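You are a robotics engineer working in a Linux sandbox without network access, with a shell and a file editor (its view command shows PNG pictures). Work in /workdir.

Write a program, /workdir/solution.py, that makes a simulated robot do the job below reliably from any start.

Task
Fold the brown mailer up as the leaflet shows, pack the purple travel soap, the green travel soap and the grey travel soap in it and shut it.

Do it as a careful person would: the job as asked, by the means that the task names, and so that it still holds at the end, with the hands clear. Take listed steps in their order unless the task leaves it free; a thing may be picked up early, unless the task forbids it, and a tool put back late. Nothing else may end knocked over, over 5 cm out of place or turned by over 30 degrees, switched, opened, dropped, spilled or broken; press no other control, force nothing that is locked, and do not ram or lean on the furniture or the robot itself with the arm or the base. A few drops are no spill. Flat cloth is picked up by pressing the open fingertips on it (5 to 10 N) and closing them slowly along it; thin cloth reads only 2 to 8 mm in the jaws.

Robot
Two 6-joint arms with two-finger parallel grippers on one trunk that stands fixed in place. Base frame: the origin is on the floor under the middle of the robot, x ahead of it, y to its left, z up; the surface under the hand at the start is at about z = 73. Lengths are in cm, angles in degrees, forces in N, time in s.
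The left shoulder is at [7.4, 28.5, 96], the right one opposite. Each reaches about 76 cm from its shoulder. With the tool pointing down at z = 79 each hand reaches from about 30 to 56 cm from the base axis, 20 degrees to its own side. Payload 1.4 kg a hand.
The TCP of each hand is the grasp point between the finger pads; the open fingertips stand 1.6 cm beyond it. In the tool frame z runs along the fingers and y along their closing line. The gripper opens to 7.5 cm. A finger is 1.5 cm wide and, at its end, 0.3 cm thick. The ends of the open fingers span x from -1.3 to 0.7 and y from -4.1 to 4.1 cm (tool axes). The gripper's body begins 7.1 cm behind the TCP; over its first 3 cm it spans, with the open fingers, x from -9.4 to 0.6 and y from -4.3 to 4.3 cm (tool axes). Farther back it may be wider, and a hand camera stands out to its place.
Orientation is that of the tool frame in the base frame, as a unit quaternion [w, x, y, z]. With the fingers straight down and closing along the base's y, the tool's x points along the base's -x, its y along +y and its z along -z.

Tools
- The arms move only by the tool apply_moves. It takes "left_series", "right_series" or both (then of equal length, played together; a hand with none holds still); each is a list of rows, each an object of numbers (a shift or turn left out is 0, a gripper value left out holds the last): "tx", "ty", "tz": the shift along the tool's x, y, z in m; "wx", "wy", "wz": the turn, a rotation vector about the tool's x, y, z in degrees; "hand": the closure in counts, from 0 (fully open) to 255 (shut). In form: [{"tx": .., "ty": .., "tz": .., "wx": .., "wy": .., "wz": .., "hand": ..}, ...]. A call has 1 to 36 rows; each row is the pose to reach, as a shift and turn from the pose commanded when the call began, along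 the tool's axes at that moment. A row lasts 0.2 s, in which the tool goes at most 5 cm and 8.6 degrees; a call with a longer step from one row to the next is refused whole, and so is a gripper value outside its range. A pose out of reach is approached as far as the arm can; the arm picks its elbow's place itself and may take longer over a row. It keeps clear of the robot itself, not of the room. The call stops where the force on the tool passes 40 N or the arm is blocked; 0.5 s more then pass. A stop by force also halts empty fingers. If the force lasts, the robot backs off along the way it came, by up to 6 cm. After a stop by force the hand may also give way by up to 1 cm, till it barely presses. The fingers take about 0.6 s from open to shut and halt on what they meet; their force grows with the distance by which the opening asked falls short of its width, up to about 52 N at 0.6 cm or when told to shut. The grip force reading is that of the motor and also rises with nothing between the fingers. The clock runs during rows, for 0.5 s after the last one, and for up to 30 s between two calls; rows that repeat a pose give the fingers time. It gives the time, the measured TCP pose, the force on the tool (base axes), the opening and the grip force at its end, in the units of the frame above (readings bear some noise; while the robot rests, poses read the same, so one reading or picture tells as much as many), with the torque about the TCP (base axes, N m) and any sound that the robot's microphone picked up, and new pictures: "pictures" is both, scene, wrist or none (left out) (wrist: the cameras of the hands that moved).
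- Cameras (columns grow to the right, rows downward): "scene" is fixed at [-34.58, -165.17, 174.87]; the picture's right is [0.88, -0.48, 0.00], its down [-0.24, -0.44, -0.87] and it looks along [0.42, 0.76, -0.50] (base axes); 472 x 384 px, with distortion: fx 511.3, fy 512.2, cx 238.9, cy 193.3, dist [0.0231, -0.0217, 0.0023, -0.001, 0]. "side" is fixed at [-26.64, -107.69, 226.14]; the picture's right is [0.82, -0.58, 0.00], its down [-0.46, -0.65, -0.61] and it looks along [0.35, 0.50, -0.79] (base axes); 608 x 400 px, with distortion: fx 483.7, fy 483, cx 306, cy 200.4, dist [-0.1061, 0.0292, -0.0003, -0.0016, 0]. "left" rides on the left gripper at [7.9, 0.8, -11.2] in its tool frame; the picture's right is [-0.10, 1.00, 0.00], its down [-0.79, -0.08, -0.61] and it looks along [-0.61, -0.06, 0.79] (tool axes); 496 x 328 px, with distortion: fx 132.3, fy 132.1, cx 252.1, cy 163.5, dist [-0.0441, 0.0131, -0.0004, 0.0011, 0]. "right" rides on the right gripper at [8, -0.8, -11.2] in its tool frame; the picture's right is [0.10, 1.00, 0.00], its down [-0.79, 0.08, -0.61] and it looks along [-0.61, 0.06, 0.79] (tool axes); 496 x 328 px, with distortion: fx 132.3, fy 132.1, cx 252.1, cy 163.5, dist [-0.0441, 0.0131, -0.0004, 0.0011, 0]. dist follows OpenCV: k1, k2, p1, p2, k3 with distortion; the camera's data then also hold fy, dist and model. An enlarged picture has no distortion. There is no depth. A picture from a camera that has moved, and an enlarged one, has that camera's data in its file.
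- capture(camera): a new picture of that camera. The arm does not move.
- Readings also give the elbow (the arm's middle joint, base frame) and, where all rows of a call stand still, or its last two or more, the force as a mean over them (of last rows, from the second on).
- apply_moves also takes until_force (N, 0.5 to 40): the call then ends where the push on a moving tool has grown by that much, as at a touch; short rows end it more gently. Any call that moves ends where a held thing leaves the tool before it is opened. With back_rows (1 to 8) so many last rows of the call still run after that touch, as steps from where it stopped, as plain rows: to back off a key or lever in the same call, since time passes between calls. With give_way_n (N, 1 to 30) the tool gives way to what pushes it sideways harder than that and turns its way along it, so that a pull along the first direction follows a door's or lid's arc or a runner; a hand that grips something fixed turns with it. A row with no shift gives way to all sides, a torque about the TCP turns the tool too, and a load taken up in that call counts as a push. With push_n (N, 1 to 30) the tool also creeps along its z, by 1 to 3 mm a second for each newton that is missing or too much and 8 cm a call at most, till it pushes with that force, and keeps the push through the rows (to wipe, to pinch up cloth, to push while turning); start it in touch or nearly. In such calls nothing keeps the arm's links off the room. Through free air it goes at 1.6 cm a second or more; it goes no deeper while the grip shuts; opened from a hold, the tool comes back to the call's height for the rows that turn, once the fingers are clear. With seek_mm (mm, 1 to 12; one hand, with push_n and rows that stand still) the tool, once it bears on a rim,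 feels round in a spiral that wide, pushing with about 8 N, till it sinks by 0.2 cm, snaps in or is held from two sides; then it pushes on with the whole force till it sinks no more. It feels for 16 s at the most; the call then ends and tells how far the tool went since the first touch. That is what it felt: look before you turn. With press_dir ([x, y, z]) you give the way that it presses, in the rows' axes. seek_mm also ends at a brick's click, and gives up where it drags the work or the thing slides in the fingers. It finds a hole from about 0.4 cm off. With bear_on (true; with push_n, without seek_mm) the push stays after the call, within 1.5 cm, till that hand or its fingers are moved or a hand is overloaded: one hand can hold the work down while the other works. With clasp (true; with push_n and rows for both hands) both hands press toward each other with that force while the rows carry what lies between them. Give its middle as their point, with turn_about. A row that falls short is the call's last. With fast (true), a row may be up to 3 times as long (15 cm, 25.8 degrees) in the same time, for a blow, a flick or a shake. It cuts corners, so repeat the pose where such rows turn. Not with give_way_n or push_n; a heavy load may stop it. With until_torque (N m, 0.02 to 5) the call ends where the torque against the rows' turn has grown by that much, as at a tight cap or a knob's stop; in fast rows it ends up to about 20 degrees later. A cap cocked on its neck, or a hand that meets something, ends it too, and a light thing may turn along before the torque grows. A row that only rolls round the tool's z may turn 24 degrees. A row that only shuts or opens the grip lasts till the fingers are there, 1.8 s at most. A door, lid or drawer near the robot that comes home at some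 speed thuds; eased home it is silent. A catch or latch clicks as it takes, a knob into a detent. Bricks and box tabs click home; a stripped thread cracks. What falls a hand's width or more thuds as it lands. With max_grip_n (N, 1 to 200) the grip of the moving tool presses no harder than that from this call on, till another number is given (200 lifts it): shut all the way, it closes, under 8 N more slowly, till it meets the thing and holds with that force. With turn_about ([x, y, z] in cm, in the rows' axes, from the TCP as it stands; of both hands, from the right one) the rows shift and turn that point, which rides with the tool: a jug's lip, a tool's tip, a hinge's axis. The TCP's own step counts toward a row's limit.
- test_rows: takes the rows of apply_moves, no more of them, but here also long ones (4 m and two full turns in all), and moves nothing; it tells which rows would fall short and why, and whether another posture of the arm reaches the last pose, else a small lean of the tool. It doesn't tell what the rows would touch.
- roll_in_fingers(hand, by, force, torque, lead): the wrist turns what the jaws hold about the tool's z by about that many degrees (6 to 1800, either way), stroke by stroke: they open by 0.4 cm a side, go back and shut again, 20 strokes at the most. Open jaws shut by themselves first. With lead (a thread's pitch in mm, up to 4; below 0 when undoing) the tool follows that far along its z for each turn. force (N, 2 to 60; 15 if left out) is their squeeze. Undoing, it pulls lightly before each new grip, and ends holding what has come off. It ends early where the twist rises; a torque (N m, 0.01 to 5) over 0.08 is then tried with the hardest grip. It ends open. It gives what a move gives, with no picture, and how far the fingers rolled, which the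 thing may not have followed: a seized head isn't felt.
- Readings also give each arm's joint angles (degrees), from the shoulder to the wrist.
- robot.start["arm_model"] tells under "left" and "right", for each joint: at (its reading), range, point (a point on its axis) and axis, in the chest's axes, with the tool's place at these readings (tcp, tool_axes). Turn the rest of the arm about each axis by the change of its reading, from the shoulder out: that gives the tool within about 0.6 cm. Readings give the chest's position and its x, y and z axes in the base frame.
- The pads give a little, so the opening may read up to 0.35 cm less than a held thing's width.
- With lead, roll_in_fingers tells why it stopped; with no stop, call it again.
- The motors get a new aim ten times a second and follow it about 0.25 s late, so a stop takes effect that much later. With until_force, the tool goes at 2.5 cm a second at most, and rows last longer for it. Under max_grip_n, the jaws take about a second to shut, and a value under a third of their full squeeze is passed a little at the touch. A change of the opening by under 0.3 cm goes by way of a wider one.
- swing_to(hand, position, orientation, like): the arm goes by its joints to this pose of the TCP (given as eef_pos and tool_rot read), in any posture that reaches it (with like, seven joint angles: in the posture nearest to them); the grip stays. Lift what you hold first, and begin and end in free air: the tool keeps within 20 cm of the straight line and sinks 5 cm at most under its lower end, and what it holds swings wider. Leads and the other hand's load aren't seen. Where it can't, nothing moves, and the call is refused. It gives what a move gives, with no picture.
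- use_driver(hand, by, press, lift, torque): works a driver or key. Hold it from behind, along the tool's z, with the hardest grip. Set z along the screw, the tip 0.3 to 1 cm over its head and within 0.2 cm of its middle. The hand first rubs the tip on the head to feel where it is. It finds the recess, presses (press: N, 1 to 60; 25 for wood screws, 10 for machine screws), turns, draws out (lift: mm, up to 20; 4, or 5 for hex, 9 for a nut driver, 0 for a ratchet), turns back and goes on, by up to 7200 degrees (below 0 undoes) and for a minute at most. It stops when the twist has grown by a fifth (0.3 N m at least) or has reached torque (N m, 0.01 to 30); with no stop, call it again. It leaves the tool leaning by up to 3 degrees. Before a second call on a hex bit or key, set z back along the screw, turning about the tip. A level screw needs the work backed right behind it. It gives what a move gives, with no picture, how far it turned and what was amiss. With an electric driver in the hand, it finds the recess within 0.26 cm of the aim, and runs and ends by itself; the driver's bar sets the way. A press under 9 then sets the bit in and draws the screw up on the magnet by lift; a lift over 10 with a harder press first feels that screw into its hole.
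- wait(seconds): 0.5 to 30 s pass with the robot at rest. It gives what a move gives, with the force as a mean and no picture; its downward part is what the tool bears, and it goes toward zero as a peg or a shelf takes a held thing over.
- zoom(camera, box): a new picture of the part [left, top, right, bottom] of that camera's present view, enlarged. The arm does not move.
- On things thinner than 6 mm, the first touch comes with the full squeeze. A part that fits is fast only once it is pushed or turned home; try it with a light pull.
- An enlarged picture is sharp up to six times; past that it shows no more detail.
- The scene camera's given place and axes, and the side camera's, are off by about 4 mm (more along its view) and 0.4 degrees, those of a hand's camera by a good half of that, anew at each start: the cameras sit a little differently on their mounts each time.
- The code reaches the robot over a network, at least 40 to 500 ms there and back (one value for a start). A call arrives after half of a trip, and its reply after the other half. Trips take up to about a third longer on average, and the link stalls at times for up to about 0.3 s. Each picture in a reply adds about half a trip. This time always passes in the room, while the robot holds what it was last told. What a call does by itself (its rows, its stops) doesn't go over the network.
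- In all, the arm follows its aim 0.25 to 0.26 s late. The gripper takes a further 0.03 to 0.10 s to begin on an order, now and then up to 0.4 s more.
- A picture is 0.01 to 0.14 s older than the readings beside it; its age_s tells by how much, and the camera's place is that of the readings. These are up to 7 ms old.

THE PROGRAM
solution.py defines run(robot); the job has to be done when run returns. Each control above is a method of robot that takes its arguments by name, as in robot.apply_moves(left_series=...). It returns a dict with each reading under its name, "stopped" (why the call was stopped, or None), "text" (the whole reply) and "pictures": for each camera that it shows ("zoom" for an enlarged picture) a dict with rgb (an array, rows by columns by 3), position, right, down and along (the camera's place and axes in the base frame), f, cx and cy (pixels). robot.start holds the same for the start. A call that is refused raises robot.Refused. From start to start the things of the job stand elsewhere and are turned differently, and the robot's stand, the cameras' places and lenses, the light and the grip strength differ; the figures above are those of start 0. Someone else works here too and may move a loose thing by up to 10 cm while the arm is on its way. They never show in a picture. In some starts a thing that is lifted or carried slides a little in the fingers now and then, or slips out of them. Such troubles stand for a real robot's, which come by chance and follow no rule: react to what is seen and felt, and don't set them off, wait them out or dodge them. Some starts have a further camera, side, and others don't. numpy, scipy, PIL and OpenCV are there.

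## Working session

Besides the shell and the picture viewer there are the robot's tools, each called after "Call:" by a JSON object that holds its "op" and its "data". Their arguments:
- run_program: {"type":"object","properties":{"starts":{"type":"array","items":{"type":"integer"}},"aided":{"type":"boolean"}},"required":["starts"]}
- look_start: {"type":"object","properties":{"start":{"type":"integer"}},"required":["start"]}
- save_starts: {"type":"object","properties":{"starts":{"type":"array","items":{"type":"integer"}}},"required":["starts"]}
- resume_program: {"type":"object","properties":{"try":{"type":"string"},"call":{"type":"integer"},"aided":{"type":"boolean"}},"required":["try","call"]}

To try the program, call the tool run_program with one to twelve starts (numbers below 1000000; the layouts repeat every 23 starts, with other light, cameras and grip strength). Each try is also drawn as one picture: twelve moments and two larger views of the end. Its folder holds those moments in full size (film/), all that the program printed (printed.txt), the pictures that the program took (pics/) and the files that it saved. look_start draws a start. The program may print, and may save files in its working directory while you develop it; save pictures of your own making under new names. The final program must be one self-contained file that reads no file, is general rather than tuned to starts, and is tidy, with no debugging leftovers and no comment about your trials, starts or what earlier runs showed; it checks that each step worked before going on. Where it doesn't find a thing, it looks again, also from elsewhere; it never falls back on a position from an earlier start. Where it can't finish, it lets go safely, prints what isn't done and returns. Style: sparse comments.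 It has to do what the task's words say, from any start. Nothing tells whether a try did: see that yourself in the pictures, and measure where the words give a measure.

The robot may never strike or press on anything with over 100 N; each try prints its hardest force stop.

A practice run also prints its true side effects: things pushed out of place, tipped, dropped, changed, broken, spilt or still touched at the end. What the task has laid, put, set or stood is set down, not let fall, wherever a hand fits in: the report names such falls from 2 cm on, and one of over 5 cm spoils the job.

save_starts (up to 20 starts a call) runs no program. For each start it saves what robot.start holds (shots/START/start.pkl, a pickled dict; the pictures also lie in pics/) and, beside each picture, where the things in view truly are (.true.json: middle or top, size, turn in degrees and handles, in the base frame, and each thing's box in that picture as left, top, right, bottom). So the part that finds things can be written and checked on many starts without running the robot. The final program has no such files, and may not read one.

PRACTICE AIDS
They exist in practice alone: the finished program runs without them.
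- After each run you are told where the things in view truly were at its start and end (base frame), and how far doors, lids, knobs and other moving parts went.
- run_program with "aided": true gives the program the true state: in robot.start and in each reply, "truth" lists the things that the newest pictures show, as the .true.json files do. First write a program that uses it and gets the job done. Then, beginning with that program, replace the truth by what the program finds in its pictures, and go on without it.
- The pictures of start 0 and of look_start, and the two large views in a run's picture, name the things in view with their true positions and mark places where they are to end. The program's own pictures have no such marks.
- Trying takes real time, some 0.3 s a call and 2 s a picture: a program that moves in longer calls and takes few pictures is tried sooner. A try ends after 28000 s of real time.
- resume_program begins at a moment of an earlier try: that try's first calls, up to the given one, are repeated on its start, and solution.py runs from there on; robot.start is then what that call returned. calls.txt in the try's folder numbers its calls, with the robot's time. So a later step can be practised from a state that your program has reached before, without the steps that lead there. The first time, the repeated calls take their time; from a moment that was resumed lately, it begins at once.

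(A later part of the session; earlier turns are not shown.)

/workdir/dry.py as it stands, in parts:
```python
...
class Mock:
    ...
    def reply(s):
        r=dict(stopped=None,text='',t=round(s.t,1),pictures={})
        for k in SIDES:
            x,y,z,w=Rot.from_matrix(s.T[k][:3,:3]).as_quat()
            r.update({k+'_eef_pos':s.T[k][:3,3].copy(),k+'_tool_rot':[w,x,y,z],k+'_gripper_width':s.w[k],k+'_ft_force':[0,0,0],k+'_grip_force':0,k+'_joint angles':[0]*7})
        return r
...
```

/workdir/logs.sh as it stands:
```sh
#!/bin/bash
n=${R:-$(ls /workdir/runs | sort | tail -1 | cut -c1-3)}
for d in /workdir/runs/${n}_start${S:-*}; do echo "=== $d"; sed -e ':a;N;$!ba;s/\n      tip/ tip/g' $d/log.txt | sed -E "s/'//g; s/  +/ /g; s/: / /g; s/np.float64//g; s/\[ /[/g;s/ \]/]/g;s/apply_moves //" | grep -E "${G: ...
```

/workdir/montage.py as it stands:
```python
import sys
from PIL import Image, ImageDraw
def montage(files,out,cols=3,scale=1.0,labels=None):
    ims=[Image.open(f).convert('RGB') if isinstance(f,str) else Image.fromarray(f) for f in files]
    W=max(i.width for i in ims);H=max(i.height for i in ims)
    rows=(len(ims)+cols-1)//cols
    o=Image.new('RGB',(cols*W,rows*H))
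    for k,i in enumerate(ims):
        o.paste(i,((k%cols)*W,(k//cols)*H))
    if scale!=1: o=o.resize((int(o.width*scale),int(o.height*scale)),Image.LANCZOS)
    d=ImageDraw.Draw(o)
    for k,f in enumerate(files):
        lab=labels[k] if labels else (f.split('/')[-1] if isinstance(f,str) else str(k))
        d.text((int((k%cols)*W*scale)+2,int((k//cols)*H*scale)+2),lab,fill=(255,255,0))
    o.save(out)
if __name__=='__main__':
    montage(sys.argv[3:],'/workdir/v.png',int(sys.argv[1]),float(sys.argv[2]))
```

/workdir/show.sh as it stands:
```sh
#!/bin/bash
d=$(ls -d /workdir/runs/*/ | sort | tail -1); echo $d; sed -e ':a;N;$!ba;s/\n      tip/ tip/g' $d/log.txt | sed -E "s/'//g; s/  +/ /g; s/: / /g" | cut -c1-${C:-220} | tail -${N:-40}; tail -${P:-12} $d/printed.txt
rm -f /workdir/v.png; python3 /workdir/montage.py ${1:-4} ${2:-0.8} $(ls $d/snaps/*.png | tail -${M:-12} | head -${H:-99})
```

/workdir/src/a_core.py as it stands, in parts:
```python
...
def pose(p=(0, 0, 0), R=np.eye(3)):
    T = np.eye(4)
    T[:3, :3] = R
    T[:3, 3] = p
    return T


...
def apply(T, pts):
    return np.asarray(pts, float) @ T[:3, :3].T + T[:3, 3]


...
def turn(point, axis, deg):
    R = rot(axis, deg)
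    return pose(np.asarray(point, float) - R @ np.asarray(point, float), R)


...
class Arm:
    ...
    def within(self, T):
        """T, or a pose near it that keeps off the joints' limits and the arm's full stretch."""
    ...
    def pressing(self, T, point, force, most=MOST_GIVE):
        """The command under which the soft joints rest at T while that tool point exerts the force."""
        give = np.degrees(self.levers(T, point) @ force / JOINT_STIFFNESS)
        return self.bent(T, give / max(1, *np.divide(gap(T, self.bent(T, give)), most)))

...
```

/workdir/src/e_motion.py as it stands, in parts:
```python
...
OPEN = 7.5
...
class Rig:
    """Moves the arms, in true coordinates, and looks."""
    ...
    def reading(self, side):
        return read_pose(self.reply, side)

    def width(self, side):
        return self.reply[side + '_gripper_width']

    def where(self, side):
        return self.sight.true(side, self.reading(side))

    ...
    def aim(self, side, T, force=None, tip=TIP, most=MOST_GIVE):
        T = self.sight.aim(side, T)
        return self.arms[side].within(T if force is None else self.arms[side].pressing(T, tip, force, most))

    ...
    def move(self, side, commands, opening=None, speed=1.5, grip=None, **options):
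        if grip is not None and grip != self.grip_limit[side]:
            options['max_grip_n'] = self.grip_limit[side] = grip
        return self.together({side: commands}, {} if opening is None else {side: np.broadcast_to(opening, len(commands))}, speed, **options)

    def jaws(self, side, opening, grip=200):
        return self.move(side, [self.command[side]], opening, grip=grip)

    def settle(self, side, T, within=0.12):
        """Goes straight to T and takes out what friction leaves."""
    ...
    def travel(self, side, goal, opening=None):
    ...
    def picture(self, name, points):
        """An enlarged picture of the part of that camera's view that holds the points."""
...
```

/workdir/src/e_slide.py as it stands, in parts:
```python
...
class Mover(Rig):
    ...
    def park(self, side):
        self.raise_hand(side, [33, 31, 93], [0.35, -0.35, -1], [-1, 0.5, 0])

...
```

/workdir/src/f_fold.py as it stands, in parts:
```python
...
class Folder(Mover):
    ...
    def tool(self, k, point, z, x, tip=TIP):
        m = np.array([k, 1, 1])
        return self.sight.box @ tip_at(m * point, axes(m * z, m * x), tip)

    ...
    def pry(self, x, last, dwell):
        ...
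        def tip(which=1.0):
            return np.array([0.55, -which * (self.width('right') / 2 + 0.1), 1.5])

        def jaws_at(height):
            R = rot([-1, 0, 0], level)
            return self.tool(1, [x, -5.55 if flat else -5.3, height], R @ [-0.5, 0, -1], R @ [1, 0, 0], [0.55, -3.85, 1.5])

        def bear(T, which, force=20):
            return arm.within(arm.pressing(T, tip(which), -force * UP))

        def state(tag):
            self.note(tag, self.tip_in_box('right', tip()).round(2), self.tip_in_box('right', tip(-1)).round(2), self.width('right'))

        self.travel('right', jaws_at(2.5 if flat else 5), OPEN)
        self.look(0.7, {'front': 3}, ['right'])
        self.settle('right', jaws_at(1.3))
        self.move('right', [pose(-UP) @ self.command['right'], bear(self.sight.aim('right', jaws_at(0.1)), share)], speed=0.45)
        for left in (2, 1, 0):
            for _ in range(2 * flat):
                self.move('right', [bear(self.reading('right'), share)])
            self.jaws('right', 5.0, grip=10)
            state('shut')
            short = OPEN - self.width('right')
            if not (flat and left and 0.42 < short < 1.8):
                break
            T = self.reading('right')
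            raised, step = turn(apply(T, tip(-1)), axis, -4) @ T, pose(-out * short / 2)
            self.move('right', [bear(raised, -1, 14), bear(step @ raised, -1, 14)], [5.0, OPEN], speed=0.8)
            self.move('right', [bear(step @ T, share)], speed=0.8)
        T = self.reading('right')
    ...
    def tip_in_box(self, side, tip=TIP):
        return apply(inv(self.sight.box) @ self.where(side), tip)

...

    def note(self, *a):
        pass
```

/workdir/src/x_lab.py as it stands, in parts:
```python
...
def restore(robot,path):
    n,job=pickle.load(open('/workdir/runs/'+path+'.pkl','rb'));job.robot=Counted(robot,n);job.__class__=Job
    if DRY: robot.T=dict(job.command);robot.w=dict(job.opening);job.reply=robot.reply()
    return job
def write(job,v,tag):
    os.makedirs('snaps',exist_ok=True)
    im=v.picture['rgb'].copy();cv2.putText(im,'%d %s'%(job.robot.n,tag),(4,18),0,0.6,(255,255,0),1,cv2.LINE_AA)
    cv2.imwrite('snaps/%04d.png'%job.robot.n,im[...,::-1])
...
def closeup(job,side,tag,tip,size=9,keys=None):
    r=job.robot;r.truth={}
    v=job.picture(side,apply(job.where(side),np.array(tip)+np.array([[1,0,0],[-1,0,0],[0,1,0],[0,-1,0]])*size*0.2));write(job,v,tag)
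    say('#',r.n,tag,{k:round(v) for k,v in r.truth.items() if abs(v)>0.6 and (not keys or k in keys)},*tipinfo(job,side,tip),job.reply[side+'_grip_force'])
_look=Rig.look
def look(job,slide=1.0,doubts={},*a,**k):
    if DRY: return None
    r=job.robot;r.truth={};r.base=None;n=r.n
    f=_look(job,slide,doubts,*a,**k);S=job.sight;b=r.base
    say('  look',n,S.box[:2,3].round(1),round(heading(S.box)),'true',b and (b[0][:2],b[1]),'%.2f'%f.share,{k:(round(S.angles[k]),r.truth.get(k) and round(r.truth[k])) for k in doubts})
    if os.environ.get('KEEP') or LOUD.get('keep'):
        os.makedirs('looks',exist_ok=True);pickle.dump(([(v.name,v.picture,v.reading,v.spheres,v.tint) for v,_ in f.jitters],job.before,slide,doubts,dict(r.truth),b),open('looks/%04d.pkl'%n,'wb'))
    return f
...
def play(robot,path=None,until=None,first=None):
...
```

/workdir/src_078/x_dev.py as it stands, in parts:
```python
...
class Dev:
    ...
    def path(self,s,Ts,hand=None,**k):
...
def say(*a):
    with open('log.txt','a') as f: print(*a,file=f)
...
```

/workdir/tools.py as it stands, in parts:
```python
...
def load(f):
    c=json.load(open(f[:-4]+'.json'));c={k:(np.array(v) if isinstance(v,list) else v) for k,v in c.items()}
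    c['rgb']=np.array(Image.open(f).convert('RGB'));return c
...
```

Call:
{"op": "resume_program", "data": {"try": "080_start9", "call": 92, "aided": true}}

```text
start 9: the program ran to its end; ended at 183 s after 18 calls; force stops 0; side effects: parcel is still touched; picture: runs/082_start9/film.png
truly, at the start (base frame, cm): brown mailer middle [40.8, -7.6, 73.1], turned -79.0 degrees; travel soap middle [39.0, 35.2, 73.9], turned 40.0 degrees; brown mailer inside top [41.2, -7.5, 73.3], turned -79.0 degrees; travel soap middle [69.3, 23.9, 73.9], turned 89.0 degrees; travel soap middle [38.2, -40.2, 73.9], turned -176.0 degrees; brown mailer right front ear middle [34.5, -21.5, 73.1], turned to -0.0 degrees (shut 90.0, open 0.0); brown mailer front wall middle [32.0, -9.3, 73.1], turned to -0.0 degrees (shut 90.0, open 0.0); brown mailer right outer wall middle [43.6, -21.3, 73.1], turned to -0.0 degrees (shut 90.0, open 0.0); brown mailer right wall top middle [44.4, -25.2, 73.1], turned to 0.0 degrees (shut 90.0, open 0.0); brown mailer left inner wall middle [36.6, 13.9, 73.1], turned to 0.0 degrees (shut 90.0, open 0.0); brown mailer left wall top middle [37.3, 10.1, 73.1], turned to 0.0 degrees (shut 90.0, open 0.0); brown mailer left outer wall middle [38.1, 6.2, 73.1], turned to -0.0 degrees (shut 90.0, open 0.0); brown mailer left front ear middle [29.7, 2.9, 73.1], turned to -0.0 degrees (shut 90.0, open 0.0); brown mailer right inner wall middle [45.1, -29.1, 73.1], turned to 0.0 degrees (shut 90.0, open 0.0); brown mailer right back ear middle [52.0, -18.0, 73.1], turned to 0.0 degrees (shut 90.0, open 0.0); brown mailer back wall middle [49.7, -5.8, 73.1], turned to -0.0 degrees (shut 90.0, open 0.0)
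truly, at the end (base frame, cm): brown mailer middle [42.8, 7.8, 73.2], turned -164.0 degrees; travel soap middle [39.7, 46.0, 73.9], turned 41.0 degrees; brown mailer inside top [42.9, 7.4, 73.3], turned -164.0 degrees; travel soap middle [65.1, 32.6, 73.9], turned 88.0 degrees; travel soap middle [38.6, -48.2, 73.9], turned -175.0 degrees; brown mailer front wall middle [40.3, 16.5, 73.2], turned to 0.4 degrees (shut 90.0, open 0.0); brown mailer right front ear middle [28.4, 13.1, 73.2], turned to 0.8 degrees (shut 90.0, open 0.0); brown mailer right outer wall middle [29.3, 4.0, 73.2], turned to 0.2 degrees (shut 90.0, open 0.0); brown mailer right wall top middle [25.4, 3.0, 73.2], turned to -0.1 degrees (shut 90.0, open 0.0); brown mailer back wall middle [45.2, -0.9, 73.2], turned to 0.0 degrees (shut 90.0, open 0.0); brown mailer left front ear middle [52.3, 19.7, 73.2], turned to 0.4 degrees (shut 90.0, open 0.0); brown mailer right back ear middle [33.2, -4.1, 73.2], turned to 0.3 degrees (shut 90.0, open 0.0); brown mailer right inner wall middle [21.7, 1.9, 73.2], turned to -0.0 degrees (shut 90.0, open 0.0); brown mailer left outer wall middle [56.2, 11.6, 73.2], turned to 0.1 degrees (shut 90.0, open 0.0); brown mailer left back ear middle [57.1, 2.6, 73.2], turned to 0.5 degrees (shut 90.0, open 0.0); brown mailer left wall top middle [60.1, 12.7, 73.2], turned to 0.1 degrees (shut 90.0, open 0.0)
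truly, parts that move: brown mailer right front ear turns from 90 (shut) to 0 (open) degrees: -0 at the start, -0 to 0.8 on the way, 0.8 at the end; brown mailer front wall turns from 90 (shut) to 0 (open) degrees: -0 at the start, -0 to 0.4 on the way, 0.4 at the end; brown mailer right outer wall turns from 90 (shut) to 0 (open) degrees: -0 at the start, -0 to 0.2 on the way, 0.2 at the end; brown mailer right wall top turns from 90 (shut) to 0 (open) degrees: 0 at the start, -0.1 to 0 on the way, -0.1 at the end; brown mailer left inner wall turns from 90 (shut) to 0 (open) degrees: 0 at the start, -0.1 to 0 on the way, -0 at the end; brown mailer left wall top turns from 90 (shut) to 0 (open) degrees: 0 at the start, 0 to 0.2 on the way, 0.1 at the end; brown mailer left outer wall turns from 90 (shut) to 0 (open) degrees: -0 at the start, -0 to 0.1 on the way, 0.1 at the end; brown mailer left front ear turns from 90 (shut) to 0 (open) degrees: -0 at the start, -0 to 0.4 on the way, 0.4 at the end
```

```bash
cd /workdir; ./logs.sh
```

```text
=== /workdir/runs/082_start9
== next start_front 92 t 145.6
 look 95 [43.7 7.9] -165 true ([42.9, 7.5], -164.0) 0.96 {front (0, 0.0)}
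 ! 109 stopped in row 1 (right hand) the arm was blocked (hand on something outside); the commanded pose is now the measured one
TROUBLE start_front 109 stopped in row 1 (right hand) the arm was blocked (hand on something outside); the commanded pose is now the measured one [start_front, pry, jaws, move, together, play]
# 110 trouble ([42.8, 7.8], -164.0, 0) {}
```

```bash
cd /workdir/runs/082_start9; ls; tail -20 calls.txt | cut -c1-250; grep -rh "blocked" ../*/log.txt | cut -c1-160 | sort | uniq -c | head -20
```

```text
calls.txt
film
film.png
log.txt
looks
pics
printed.txt
snaps
solution.py
start_front.pkl
91 145.8 s zoom
92 146.4 s zoom
93 149.0 s apply_moves
94 152.0 s apply_moves
95 153.2 s apply_moves
96 153.2 s zoom
97 154.1 s apply_moves
98 154.9 s apply_moves
99 160.8 s apply_moves
100 161.6 s apply_moves
101 162.3 s apply_moves
102 167.9 s apply_moves
103 169.5 s apply_moves
104 171.0 s apply_moves
105 171.8 s apply_moves
106 172.5 s apply_moves
107 178.1 s apply_moves
108 181.0 s apply_moves
109 182.4 s apply_moves
110 182.5 s zoom
      1    ! 109 apply_moves stopped in row 1 (right hand): the arm was blocked (hand on something outside); the commanded pose is now the measured one
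      1    ! 111 apply_moves stopped in row 10 (right hand): the arm was blocked (hand on something outside); the commanded pose is now the measured one ['stopped in ro
      1    ! 126 apply_moves stopped in row 36 (left hand): the arm was blocked (hand on something outside); the commanded pose is now the measured one ['stopped in row
      1    ! 178 apply_moves stopped in row 15 (right hand): the arm was blocked (hand on something outside); the commanded pose is now the measured one ['stopped in ro
      1    ! 184 apply_moves stopped in row 15 (right hand): the arm was blocked (hand on something outside); the commanded pose is now the measured one ['stopped in ro
      1    ! 190 apply_moves stopped in row 15 (right hand): the arm was blocked (hand on something outside); the commanded pose is now the measured one ['stopped in ro
      1 TROUBLE start_front 109 stopped in row 1 (right hand): the arm was blocked (hand on something outside); the commanded pose is now the measured one ['start_front
```

```bash
cd /workdir; python3 - <<'E'
import re
s=open('src/f_fold.py').read()
s=s.replace("""self.tip_in_box('right', tip(-1)).round(2), self.width('right'))
""","""self.tip_in_box('right', tip(-1)).round(2), self.width('right'),
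                      np.round(gap(self.command['right'], self.reading('right')), 1), self.reply['right_ft_force'])
            self.closeup('right', tag, tip(-1))
""")
s=s.replace("""        self.settle('right', jaws_at(1.3))
""","""        self.settle('right', jaws_at(1.3))
        state('above')
""")
s=s.replace("""            self.jaws('right', 5.0, grip=10)
""","""            state('down')
            self.jaws('right', 5.0, grip=10)
""")
s=s.replace("""    def note(self, *a):
""","""    def closeup(self, *a):
        pass

    def note(self, *a):
""")
open('src/f_fold.py','w').write(s)
s=open('src/x_lab.py').read()
s=s.replace("_look=Rig.look\n","Folder.closeup=lambda j,*a,**k: LOUD.get('close') and closeup(j,*a,**k)\n_look=Rig.look\n")
open('src/x_lab.py','w').write(s)
E
cat > solution.py <<'E'
import sys
sys.path.insert(0,'/workdir/src')
from x_lab import *
def run(robot):
    LOUD.update(mark=True,note=True,close=True)
    play(robot,'080_start9/start_front','raise_back')
E
```

```text
(no output)
```

Call:
{"op": "resume_program", "data": {"try": "080_start9", "call": 92, "aided": true}}

```text
start 9: the program ran to its end; ended at 223 s after 54 calls; force stops 0; side effects: parcel front is still touched; picture: runs/083_start9/film.png
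truly, at the start (base frame, cm): brown mailer middle [40.8, -7.6, 73.1], turned -79.0 degrees; travel soap middle [39.0, 35.2, 73.9], turned 40.0 degrees; brown mailer inside top [41.2, -7.5, 73.3], turned -79.0 degrees; travel soap middle [69.3, 23.9, 73.9], turned 89.0 degrees; travel soap middle [38.2, -40.2, 73.9], turned -176.0 degrees; brown mailer right front ear middle [34.5, -21.5, 73.1], turned to -0.0 degrees (shut 90.0, open 0.0); brown mailer front wall middle [32.0, -9.3, 73.1], turned to -0.0 degrees (shut 90.0, open 0.0); brown mailer right outer wall middle [43.6, -21.3, 73.1], turned to -0.0 degrees (shut 90.0, open 0.0); brown mailer right wall top middle [44.4, -25.2, 73.1], turned to 0.0 degrees (shut 90.0, open 0.0); brown mailer left inner wall middle [36.6, 13.9, 73.1], turned to 0.0 degrees (shut 90.0, open 0.0); brown mailer left wall top middle [37.3, 10.1, 73.1], turned to 0.0 degrees (shut 90.0, open 0.0); brown mailer left outer wall middle [38.1, 6.2, 73.1], turned to -0.0 degrees (shut 90.0, open 0.0); brown mailer left front ear middle [29.7, 2.9, 73.1], turned to -0.0 degrees (shut 90.0, open 0.0); brown mailer right inner wall middle [45.1, -29.1, 73.1], turned to 0.0 degrees (shut 90.0, open 0.0); brown mailer right back ear middle [52.0, -18.0, 73.1], turned to 0.0 degrees (shut 90.0, open 0.0); brown mailer back wall middle [49.7, -5.8, 73.1], turned to -0.0 degrees (shut 90.0, open 0.0)
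truly, at the end (base frame, cm): brown mailer middle [42.3, 7.6, 73.2], turned -164.0 degrees; travel soap middle [39.7, 46.0, 73.9], turned 41.0 degrees; brown mailer inside top [42.4, 7.3, 73.3], turned -164.0 degrees; travel soap middle [65.1, 32.6, 73.9], turned 88.0 degrees; travel soap middle [38.6, -48.2, 73.9], turned -175.0 degrees; brown mailer front wall middle [39.8, 16.3, 73.2], turned to 0.2 degrees (shut 90.0, open 0.0); brown mailer right front ear middle [27.9, 12.8, 73.2], turned to 0.8 degrees (shut 90.0, open 0.0); brown mailer right outer wall middle [28.8, 3.8, 73.2], turned to 0.0 degrees (shut 90.0, open 0.0); brown mailer right wall top middle [25.0, 2.7, 73.2], turned to -0.1 degrees (shut 90.0, open 0.0); brown mailer left front ear middle [51.7, 19.6, 73.2], turned to 0.3 degrees (shut 90.0, open 0.0); brown mailer back wall middle [44.8, -1.1, 73.2], turned to -0.1 degrees (shut 90.0, open 0.0); brown mailer right back ear middle [32.9, -4.3, 73.2], turned to 0.2 degrees (shut 90.0, open 0.0); brown mailer left outer wall middle [55.8, 11.5, 73.2], turned to 0.0 degrees (shut 90.0, open 0.0); brown mailer right inner wall middle [21.3, 1.6, 73.2], turned to -0.0 degrees (shut 90.0, open 0.0); brown mailer left back ear middle [56.7, 2.5, 73.2], turned to 0.5 degrees (shut 90.0, open 0.0); brown mailer left wall top middle [59.6, 12.6, 73.2], turned to 0.0 degrees (shut 90.0, open 0.0)
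truly, parts that move: brown mailer right front ear turns from 90 (shut) to 0 (open) degrees: -0 at the start, -0 to 0.8 on the way, 0.8 at the end; brown mailer front wall turns from 90 (shut) to 0 (open) degrees: -0 at the start, -0 to 0.3 on the way, 0.2 at the end; brown mailer right outer wall turns from 90 (shut) to 0 (open) degrees: -0 at the start, -0 to 0.1 on the way, 0 at the end; brown mailer right wall top turns from 90 (shut) to 0 (open) degrees: 0 at the start, -0.1 to 0 on the way, -0.1 at the end; brown mailer left inner wall turns from 90 (shut) to 0 (open) degrees: 0 at the start, 0 to 0 on the way, 0 at the end; brown mailer left wall top turns from 90 (shut) to 0 (open) degrees: 0 at the start, 0 to 0.1 on the way, 0 at the end; brown mailer left outer wall turns from 90 (shut) to 0 (open) degrees: -0 at the start, -0 to 0.1 on the way, 0 at the end; brown mailer left front ear turns from 90 (shut) to 0 (open) degrees: -0 at the start, -0 to 0.4 on the way, 0.3 at the end
```

```bash
cd /workdir; ./show.sh 3 0.9
```

```text
/workdir/runs/083_start9/
== next start_front 92 t 145.6
 look 95 [43.7 7.9] -165 true ([42.9, 7.5], -164.0) 0.96 {front (0, 0.0)}
 above [ 3.6 -5.46 0.99] [ 3.61 -13.12 0.68] 7.47 [0.4 0.3] [-0.3, 0.3, -0.8]
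# 101 above {ear_fR 1} tip [ 3.61 -13.12 0.68] F [0.2 0.3 0.9] w 7.47 0.0
 down [ 3.92 -5.71 0.34] [ 3.99 -13.38 0.08] 7.47 [10.5 14.6] [-0.3, -1.2, 18.4]
# 105 down {ear_fR 1} tip [ 3.99 -13.38 0.08] F [ -0.1 -3.7 -19.5] w 7.47 0.1
 shut [ 3.92 -6.3 0.33] [ 3.98 -12.68 0.08] 6.18 [10.5 14.4] [-0.3, 0.1, 19.2]
# 107 shut {ear_fR 1} tip [ 3.98 -12.68 0.08] F [ -0.3 -3.4 -19.9] w 6.18 8.5
 down [ 4.07 -4.99 0.32] [ 4.06 -12.69 0.07] 7.51 [10.5 14.5] [-0.5, 0.2, 20.6]
# 112 down {ear_fR 1} tip [ 4.06 -12.69 0.07] F [ -0.2 -3.9 -19.9] w 7.51 0.1
 shut [ 4.05 -5.06 0.32] [ 4.05 -12.61 0.07] 7.36 [10.5 14.5] [1.1, 0.8, 19.2]
# 114 shut {ear_fR 1} tip [ 4.05 -12.61 0.07] F [ -0.2 -3.9 -20. ] w 7.36 10.0
 LOST [ 5.1 -4.77 0.63] [ 5.04 -8.44 4.3 ] 5.0 [ 8.7 14.7] [2.5, 2.7, 6.7]
# 116 LOST {ear_fR 1} tip [ 5.04 -8.44 4.3 ] F [ 2.5 2.2 -6.4] w 5.0 0.1
# 117 rolled ([42.7, 7.8], -164.0, 0) {}
 look 119 [43. 8.] -165 true ([42.7, 7.8], -164.0) 0.90 {front (1, 0)}
 look 123 [43.4 8.3] -165 true ([42.7, 7.8], -164.0) 0.96 {front (0, 0)}
 above [ 3.5 -5.55 1.2 ] [ 3.51 -13.26 0.93] 7.51 [0.3 0.3] [1.0, 1.7, -0.4]
# 128 above {ear_fR 1} tip [ 3.51 -13.26 0.93] F [-0.1 -0.1 -0.6] w 7.51 0.1
 down [ 4.02 -5.66 0.27] [ 4.07 -13.32 0.01] 7.47 [10.5 14.5] [-0.7, -1.6, 19.1]
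# 132 down {ear_fR 1} tip [ 4.07 -13.32 0.01] F [ -0.1 -3.7 -19.7] w 7.47 0.0
 shut [ 4.01 -6.1 0.26] [ 4.07 -12.81 0.03] 6.51 [10.5 14.5] [1.3, 1.1, 19.5]
# 134 shut {ear_fR 1} tip [ 4.07 -12.81 0.03] F [ -0.1 -3.4 -19.8] w 6.51 12.4
 down [ 4.11 -5.14 0.26] [ 4.11 -12.84 0. ] 7.51 [10.5 14.4] [-0.8, -1.9, 17.9]
# 139 down {ear_fR 1} tip [ 4.11 -12.84 0. ] F [ -0.2 -3.9 -20. ] w 7.51 0.0
 shut [ 4.11 -5.26 0.26] [ 4.1 -12.78 -0.01] 7.33 [10.5 14.2] [0.2, 0.9, 20.5]
# 141 shut {ear_fR 1} tip [ 4.1 -12.78 -0.01] F [ -0.5 -4.1 -20.3] w 7.33 6.3
 LOST [ 4.81 -4.74 0.47] [ 4.77 -8.53 4.18] 5.11 [ 8.8 15. ] [2.5, 3.1, 7.8]
# 143 LOST {ear_fR 1} tip [ 4.77 -8.53 4.18] F [ 3.4 2.9 -5.3] w 5.11 0.1
# 144 rolled ([42.3, 7.6], -164.0, 0) {}
 ! 145 apply_moves stopped in row 1 (right hand) the arm was blocked (hand on something outside); the commanded pose is now the measured one
TROUBLE start_front 145 stopped in row 1 (right hand) the arm was blocked (hand on something outside); the commanded pose is now the measured one [start_front, pry, jaws, move, together, play]
# 146 trouble ([42.3, 7.6], -164.0, 0) {}
```

View /workdir/v.png

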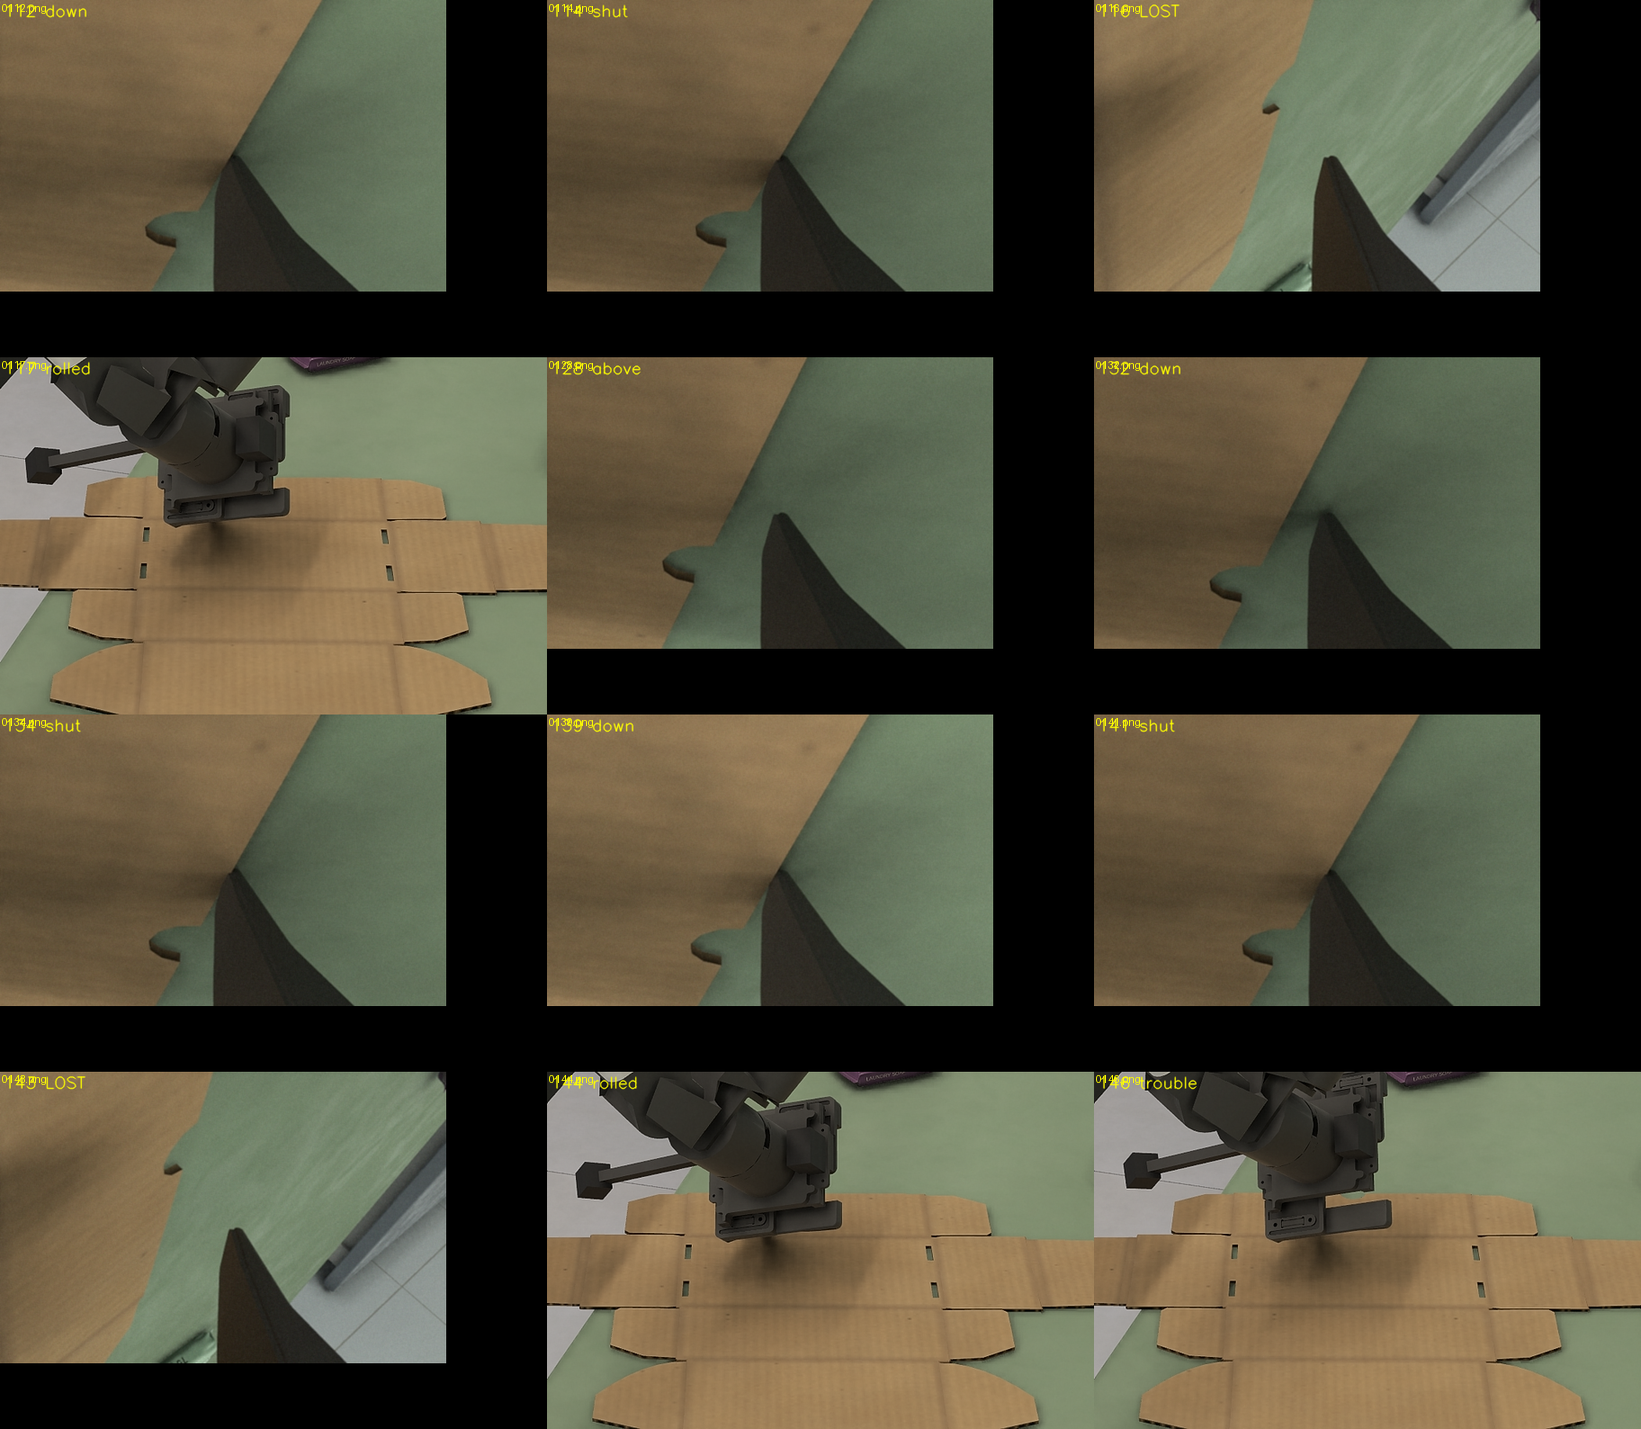

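```bash
cd /workdir/runs; for f in */log.txt; do h=$(grep -c HELD $f); l=$(grep -c LOST $f); [ $((h+l)) -gt 0 ] && echo -n "$(dirname $f):$h/$l  "; done; echo; for f in $(grep -l -E "HELD|LOST" */log.txt | grep -v 083 | tail -5); do echo $f; grep -E "HELD|LOST|shut " $f | sed -E 's/ +/ /g' | cut -c1-130 | tail -12; done; cat ../src/x_pry.py
```

```text
049_start14:3/2  051_start14:1/0  053_start14:2/0  055_start14:1/1  083_start9:0/4  
049_start14/log.txt
 shut [-3.43 -6.27 -0.16] [ -3.4 -13.14 -0.31] 6.67
 HELD [-3.54 -6.06 -0.23] [ -3.5 -11.52 2.21] 5.78
 shut [-3.26 -5.88 -0.19] [ -3.19 -12.82 -0.3 ] 6.74
 LOST [-3.36 -5.76 -0.24] [ -3.26 -11.09 2.1 ] 5.62
 shut [-3.26 -6.06 -0.21] [ -3.42 -13. -0.33] 6.74
 LOST [-3.41 -5.99 -0.22] [ -3.51 -11.11 2.04] 5.4
 shut [ 4.54 -6.06 -0.08] [ 4.79 -12.6 -1.05] 6.41
 HELD [ 4.5 -5.89 0.1 ] [ 4.74 -12.22 1.98] 6.41
 shut [ 4.48 -5.44 -0.16] [ 4.78 -12.33 -1.13] 6.77
 HELD [ 4.45 -5.3 -0.16] [ 4.7 -11.92 1.88] 6.74
051_start14/log.txt
 shut [-3.97 -6.46 -0.16] [ -4.03 -13.14 -0.3 ] 6.48
 shut [-3.79 -5.48 -0.19] [ -3.99 -12.99 -0.31] 7.32
 HELD [-4.18 -5.36 -0.42] [ -4.33 -10.07 4.94] 6.94
053_start14/log.txt
 shut [ 3.94 -5.8 -0.05] [ 4.21 -13.1 -0.8 ] 7.15
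 HELD [ 3.68 -5.56 -0.11] [ 3.92 -10.77 4.53] 6.79
 shut [ 4.01 -5.41 -0.08] [ 3.98 -12.57 0.11] 6.96
 HELD [ 3.63 -5.14 -0.3 ] [ 3.57 -9.16 5.36] 6.74
055_start14/log.txt
 shut [ 3.82 -6. -0.01] [ 3.85 -13.06 -0.22] 6.86
 shut [ 3.9 -5.48 -0.02] [ 3.8 -12.94 -0.22] 7.27
 LOST [ 3.34 -6.13 0.8 ] [ 3.42 -9.79 4.82] 5.23
 shut [ 3.82 -5.42 0.01] [ 3.8 -12.53 0.19] 6.91
 HELD [ 4.06 -4.97 -0.05] [ 3.94 -8.96 5.72] 6.82
from x_lab import *
def pry(self,k,inner,out,camera,lean,rolls,squeeze,force=20,level=-2.2,share=0.3,shots=False,late=1.0,key='front',speed=1.3,keep=None):
    side=SIDE_OF[k];arm=self.arms[side];hand=k*np.sign(cross(UP,camera)@out);axis=cross(self.push(k,out),UP)
    def tip(which=1.0): return np.array([0.55 if lean>0 else 0.15 if lean==0 else -0.3,which*hand*(self.width(side)/2+0.1),1.5])
    def jaws_at(height):
        R=rot(cross(out,UP),level);return self.tool(k,[*inner,height],R@(-UP-lean*np.array(camera)),R@camera,tip())
    def bear(T,which,force=force): return arm.within(arm.pressing(T,tip(which),-force*UP))
    self.travel(side,jaws_at(2.5),OPEN);self.look([side],0.7)
    self.settle(side,jaws_at(1.3))
    self.move(side,[pose(-1.0*UP)@self.command[side],bear(self.sight.aim(side,jaws_at(0.1)),share)],speed=0.45)
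    for _ in range(2): self.move(side,[bear(self.reading(side),share)])
    a,b=self.tip_in_box(side,tip()),self.tip_in_box(side,tip(-1))
    self.jaws(side,5.4,grip=squeeze)
    log=['pin %.2f %.2f tilt %.2f shut %.2f |'%(a[0],a[1],b[2]-a[2],self.width(side))]
    def shot(tag):
        r=self.robot;r.truth={}
        P=apply(self.where(side),tip(-1)+np.array([[1,0,0],[-1,0,0],[0,1,0],[0,-1,0]])*1.0)
        v=self.picture(side,P)
        if shots:
            os.makedirs('snaps',exist_ok=True);im=v.picture['rgb'].copy();im=(255*(im/255.)**.6).astype(np.uint8)
            cv2.putText(im,tag,(4,36),0,0.7,(255,255,0),2,cv2.LINE_AA);cv2.imwrite('snaps/%04d.png'%r.n,im[...,::-1])
        return r.truth.get(key,-9)
    if shots: shot('shut')
    T=self.reading(side);w0=self.width(side);t0=tip();last=0
    for a in rolls:
        self.move(side,[arm.within(arm.pressing(turn(apply(T,t0),axis,u)@T,t0*[1,late,1],-force*UP)) for u in np.linspace(last,a,2+int((a-last)/5))[1:]],speed=speed);last=a
        log.append('%d: %.0f/%.0f w%.2f'%(a,gap(T,self.reading(side))[1],shot('%d'%a),self.width(side)))
        if self.width(side)<w0-0.6: break
    say(*log)
    self.move(side,[bear(self.reading(side),1,10)],speed=0.8);self.jaws(side,OPEN)
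    T=self.reading(side);self.move(side,[T,pose(2*UP)@T,pose(5*UP)@T])
```

```bash
cd /workdir/runs; for f in $(grep -l -E "pin .*tilt" */log.txt); do echo $f; grep -E "pin .*tilt|^[a-z(\{-]" $f | sed -E 's/ +/ /g' | cut -c1-150 | tail -14; grep -n "pry(" $(dirname $f)/solution.py | cut -c1-220; grep -n "for " $(dirname $f)/solution.py | cut -c1-260; done 2>/dev/null | head -90
```

```text
050_start14/log.txt
--- -5.2 0.5 10 20
pin -5.31 -5.54 tilt -0.14 shut 7.18 | 2: 1/0 w7.18 5: 3/3 w7.18 9: 7/7 w7.15 14: 12/12 w7.15 20: 17/17 w7.13
--- -5.2 0 10 20
9:        pry(j,1,(-6,y),[0,-1,0],[1,0,0],lean,R,sq,force=P,shots=sh)
7:    for y,lean,sq,P,sh in ((-5.2,.5,10,20,1),(-5.2,0,10,20,1),(-5.2,.5,6,12,0),(-5.2,0,6,12,0),(-5.2,0,14,26,0),(-5.2,-.3,10,20,0)):
```

```bash
cd /workdir/runs; for n in 050 051 053 055 056 057 058; do d=$(ls -d ${n}_*); echo "== $d"; tail -n +4 $d/solution.py | cut -c1-200 | head -14; done 2>/dev/null | head -80; grep -hE "HELD|LOST|shut |rolled" 055*/log.txt 053*/log.txt| cut -c1-200
```

```text
== 050_start14
def run(robot):
    j=restore(robot,'048_start14/dragged');S=j.sight
    R=(2,5,9,14,20)
    for y,lean,sq,P,sh in ((-5.2,.5,10,20,1),(-5.2,0,10,20,1),(-5.2,.5,6,12,0),(-5.2,0,6,12,0),(-5.2,0,14,26,0),(-5.2,-.3,10,20,0)):
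        say('---',y,lean,sq,P)
        pry(j,1,(-6,y),[0,-1,0],[1,0,0],lean,R,sq,force=P,shots=sh)
== 051_start14
def run(robot):
    j=restore(robot,'048_start14/dragged');S=j.sight
    for i in range(3):
        if j.pry(1,(-4.5,-5.65),[0,-1,0],[1,0,0],0.5,52,10,force=20) or os.environ.get('DRY'): break
    S.angles['front']=20
    j.mark('pried')
    save(j,'pried')
    if j.robot.truth.get('front',20)<10: return
    j.lift_front();j.mark('half');S.angles['front']=j.robot.truth.get('front',50)
    save(j,'half')
    if os.environ.get('DRY'):
        j.raise_back();S.angles['back']=88;j.finish_front()
== 053_start14
DRY=os.environ.get('DRY')
def run(robot):
    j=restore(robot,'048_start14/dragged');S=j.sight
    j.pry(3.5,50,0);S.angles['front']=19
    j.pry(3.5,55,4);S.angles['front']=38
    j.park('right');check(j,doubts={'front':10})
    save(j,'half')
    if S.angles['front']<30: return
    j.raise_back();j.mark('done');S.angles['back']=88
    save(j,'back')
    if DRY: j.finish_front()
== 055_start14
DRY=os.environ.get('DRY')
def run(robot):
    j=restore(robot,'048_start14/dragged');S=j.sight
    j.drag(on_table(43,6,-165));j.park('left');check(j,slide=2)
    save(j,'dragged')
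    j.pry(3.5,50,0);S.angles['front']=19
    j.pry(3.5,55,4);S.angles['front']=38
    j.park('right');check(j,doubts={'front':10})
    save(j,'half')
    j.under_lid();S.angles['front']=30
    save(j,'under')
    st=j.wall_stage(1,1,2,{45:(255,17,90),95:(255,20,90),120:(255,35,90),148:(255,55,90)})
    j.bend('right',st,np.arange(44,111,11),5);j.wait(2);j.mark('rest')
    save(j,'once')
== 056_start14
DRY=os.environ.get('DRY')
def run(robot):
    j=restore(robot,'055_start14/half');S=j.sight
    j.drag(on_table(43,8,-171));j.park('left');check(j,slide=2,doubts={'front':4})
    save(j,'half')
    j.under_lid();S.angles['front']=30
    save(j,'under')
    az=75-heading(S.box)
    st=j.wall_stage(1,1,1,{45:(az,17,90),95:(az,20,90),120:(az,35,90),148:(az,50,90)})
    j.bend('right',st,np.arange(44,111,11),5);j.wait(2);j.mark('rest')
    save(j,'once')
    j.bend('right',st,np.arange(66,111,11),5);j.wait(2);j.mark('rest')
    j.bend('right',st,np.r_[70:149:13],12);j.wait(2);j.mark('rest')
    j.unhold()
== 057_start14
DRY=os.environ.get('DRY')
def run(robot):
    j=restore(robot,'056_start14/back');S=j.sight
    S.angles.update(back=79,lid=-12,front=28)
    j.park('left');check(j,doubts={'back':5,'lid':5,'front':3})
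    j.finish_front();S.angles['front']=80
    j.park('left');check(j,doubts={'back':5,'lid':5,'front':8})
    save(j,'walls')
    j.grip_front(1);j.shift_box(on_table(42,0,-90));j.mark('turned');check(j,doubts={'back':5,'lid':5,'front':8})
    save(j,'turned')
    j.fold_ear(-1,-1);S.angles['ear_fL']=70
    j.fold_ear(-1,1);S.angles['ear_bL']=70;j.mark('ears')
    save(j,'earsL')
    j.roll_side(-1)
== 058_start14
DRY=os.environ.get('DRY')
def run(robot):
      shut [ 3.82 -6.   -0.01] [  3.85 -13.06  -0.22] 6.86
      shut [ 3.9  -5.48 -0.02] [  3.8  -12.94  -0.22] 7.27
      LOST [ 3.34 -6.13  0.8 ] [ 3.42 -9.79  4.82] 5.23
# 112 rolled ([43.6, 5.4], 73.2, -156.0, 0) {'front': 13}
      shut [ 3.82 -5.42  0.01] [  3.8  -12.53   0.19] 6.91
      HELD [ 4.06 -4.97 -0.05] [ 3.94 -8.96  5.72] 6.82
# 123 rolled ([43.5, 5.2], 73.2, -156.0, 0) {'front': 65}
      shut [ 3.94 -5.8  -0.05] [  4.21 -13.1   -0.8 ] 7.15
      HELD [ 3.68 -5.56 -0.11] [  3.92 -10.77   4.53] 6.79
# 96 rolled ([45.1, 2.8], 73.1, -123.0, 0) {'front': 43}
      shut [ 4.01 -5.41 -0.08] [  3.98 -12.57   0.11] 6.96
      HELD [ 3.63 -5.14 -0.3 ] [ 3.57 -9.16  5.36] 6.74
# 106 rolled ([45.0, 2.8], 73.1, -123.0, 0) {'front': 69}
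```

```bash
cd /workdir; python3 - <<'E'
import cv2,numpy as np
ims=[cv2.imread('runs/083_start9/snaps/%04d.png'%n) for n in (112,114,141)]
out=[cv2.resize((255*(i[120:230,200:320]/255.)**.55).astype(np.uint8),None,fx=4,fy=4,interpolation=cv2.INTER_CUBIC) for i in ims]
cv2.imwrite('v.png',np.hstack(out))
E
python3 - <<'E'
import pickle,sys
sys.path.insert(0,'/workdir/src')
for n in (9,14,0,21):
    s=pickle.load(open(f'/workdir/shots/{n}/start.pkl','rb'));print(n,[k for k in s if k not in ('pictures',)][-6:])
print(s['text'][:1500] if 'text' in s else '')
E
```

```text
9 ['right_grip_force', 'right_joint angles', 'right_elbow', 'chest position', 'chest axes', 'arm_model']
14 ['right_grip_force', 'right_joint angles', 'right_elbow', 'chest position', 'chest axes', 'arm_model']
0 ['right_grip_force', 'right_joint angles', 'right_elbow', 'chest position', 'chest axes', 'arm_model']
21 ['right_grip_force', 'right_joint angles', 'right_elbow', 'chest position', 'chest axes', 'arm_model']
t: 0.0
left_eef_pos: [32.52, 7.33, 94.34]
left_tool_rot: [0.001, 0.003, 1.0, -0.003]
left_ft_force: [0.0, 0.3, -0.2]
left_wrist_torque: [0.03, 0.0, 0.03]
left_gripper_width: 7.5
left_grip_force: 0.2
left_joint angles: [36.1, 24.7, 0.0, 82.8, 72.2, 89.7, 35.9]
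left_elbow: [16.49, 22.29, 120.01]
right_eef_pos: [31.84, -23.28, 98.76]
right_tool_rot: [0.0, 0.0, 1.0, 0.002]
right_ft_force: [0.3, 0.5, -0.2]
right_wrist_torque: [0.01, 0.01, -0.03]
right_gripper_width: 7.5
right_grip_force: 0.0
right_joint angles: [12.4, 8.1, 0.0, 94.1, 77.7, 89.8, 12.4]
right_elbow: [11.59, -28.8, 122.09]
chest position: [-0.01, 0.0, 95.99]
chest axes: [[1.0, -0.0002, 0.0], [0.0002, 1.0, 0.0], [0.0, 0.0, 1.0]]
```

View /workdir/v.png

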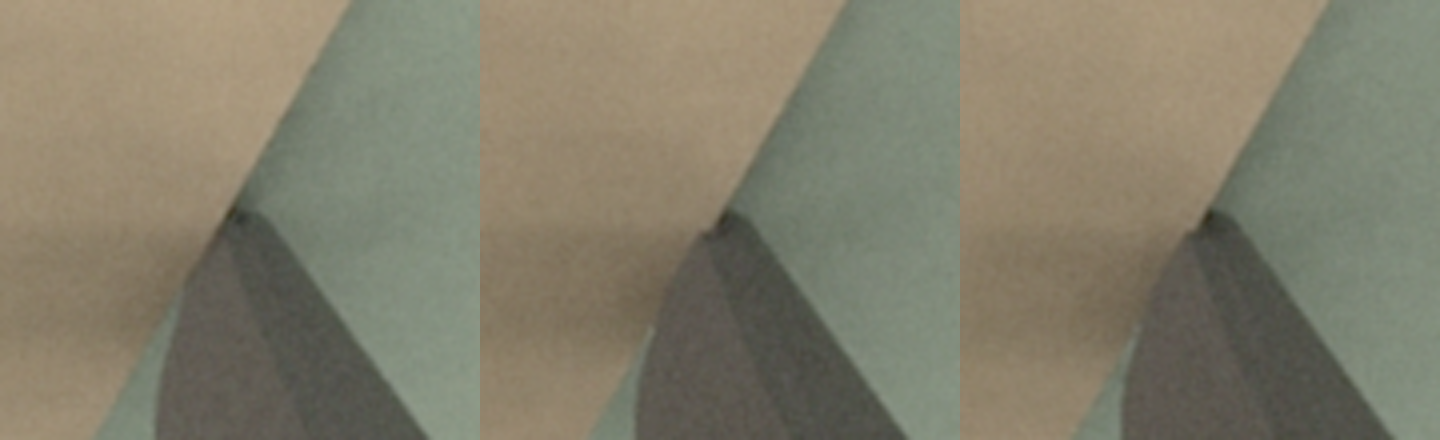

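```bash
cd /workdir; cat > src/x_pry.py <<'E'
from x_lab import *
def pry(self,x=3.5,lean=0.5,squeeze=10,force=20,level=-2.2,share=0.3,rolls=(0,2,4,7,12),shots=False,y0=-5.55,speed=1.3,late=1.0,asked=5.0):
    arm=self.arms['right'];axis,out=-self.sight.box[:3,0],-self.sight.box[:3,1]
    def tip(which=1.0): return np.array([0.55 if lean>0 else 0.15 if lean==0 else -0.3,-which*(self.width('right')/2+0.1),1.5])
    def jaws_at(height):
        R=rot([-1,0,0],level);return self.tool(1,[x,y0,height],R@[-lean,0,-1],R@[1,0,0],[tip()[0],-3.85,1.5])
    def bear(T,which,force=force): return arm.within(arm.pressing(T,tip(which),-force*UP))
    self.travel('right',jaws_at(2.5),OPEN);self.look(0.7,{},['right'])
    self.settle('right',jaws_at(1.3))
    self.move('right',[pose(-UP)@self.command['right'],bear(self.sight.aim('right',jaws_at(0.1)),share)],speed=0.45)
    log=[]
    for left in (2,1,0):
        for _ in range(2): self.move('right',[bear(self.reading('right'),share)])
        self.jaws('right',asked,grip=squeeze)
        a,b=self.tip_in_box('right',tip()),self.tip_in_box('right',tip(-1))
        log.append('pin %.2f z%.2f %.2f w%.2f g%.0f|'%(a[1],a[2],b[2],self.width('right'),self.reply['right_grip_force']))
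        short=OPEN-self.width('right')
        if not (left and 0.42<short<1.8): break
        T=self.reading('right')
        raised,step=turn(apply(T,tip(-1)),axis,-4)@T,pose(-out*short/2)
        self.move('right',[bear(raised,-1,14),bear(step@raised,-1,14)],[asked,OPEN],speed=0.8)
        self.move('right',[bear(step@T,share)],speed=0.8)
    def shot(tag):
        r=self.robot;r.truth={}
        v=self.picture('right',apply(self.where('right'),tip(-1)+np.array([[1,0,0],[-1,0,0],[0,1,0],[0,-1,0]])*1.0))
        if shots:
            os.makedirs('snaps',exist_ok=True);im=v.picture['rgb'][90:230,170:330].copy();im=cv2.resize((255*(im/255.)**.55).astype(np.uint8),None,fx=2,fy=2)
            cv2.putText(im,tag,(4,36),0,0.7,(255,255,0),2,cv2.LINE_AA);cv2.imwrite('snaps/%04d.png'%r.n,im[...,::-1])
        return r.truth.get('front',-9)
    if shots: shot('shut')
    T=self.reading('right');w0=self.width('right');t0=tip();last=0
    for a in rolls:
        self.move('right',[bear(turn(apply(T,t0),axis,u)@T,late) for u in np.linspace(last,a,2+int((a-last)/5))[1:]],speed=speed);last=a
        log.append('%d:%.1f/%.1f w%.2f'%(a,gap(T,self.reading('right'))[1],shot('%d'%a),self.width('right')))
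        if self.width('right')<w0-0.6: break
    say(*log)
    self.move('right',[bear(self.reading('right'),1,8)],speed=0.8);self.jaws('right',OPEN)
    T=self.reading('right');self.move('right',[T,pose(2*UP)@T,pose(5*UP)@T])
E
cat > solution.py <<'E'
import sys
sys.path.insert(0,'/workdir/src')
from x_pry import *
def run(robot):
    LOUD.update(mark=False,note=False)
    j=restore(robot,'080_start9/start_front');j.park('left')
    for kw in (dict(shots=1),dict(squeeze=16,shots=1),dict(lean=0,shots=1),dict(lean=0.2,squeeze=14),dict(share=-0.2,level=-3.5)):
        say('---',kw);pry(j,**kw)
E
```

```text
(no output)
```

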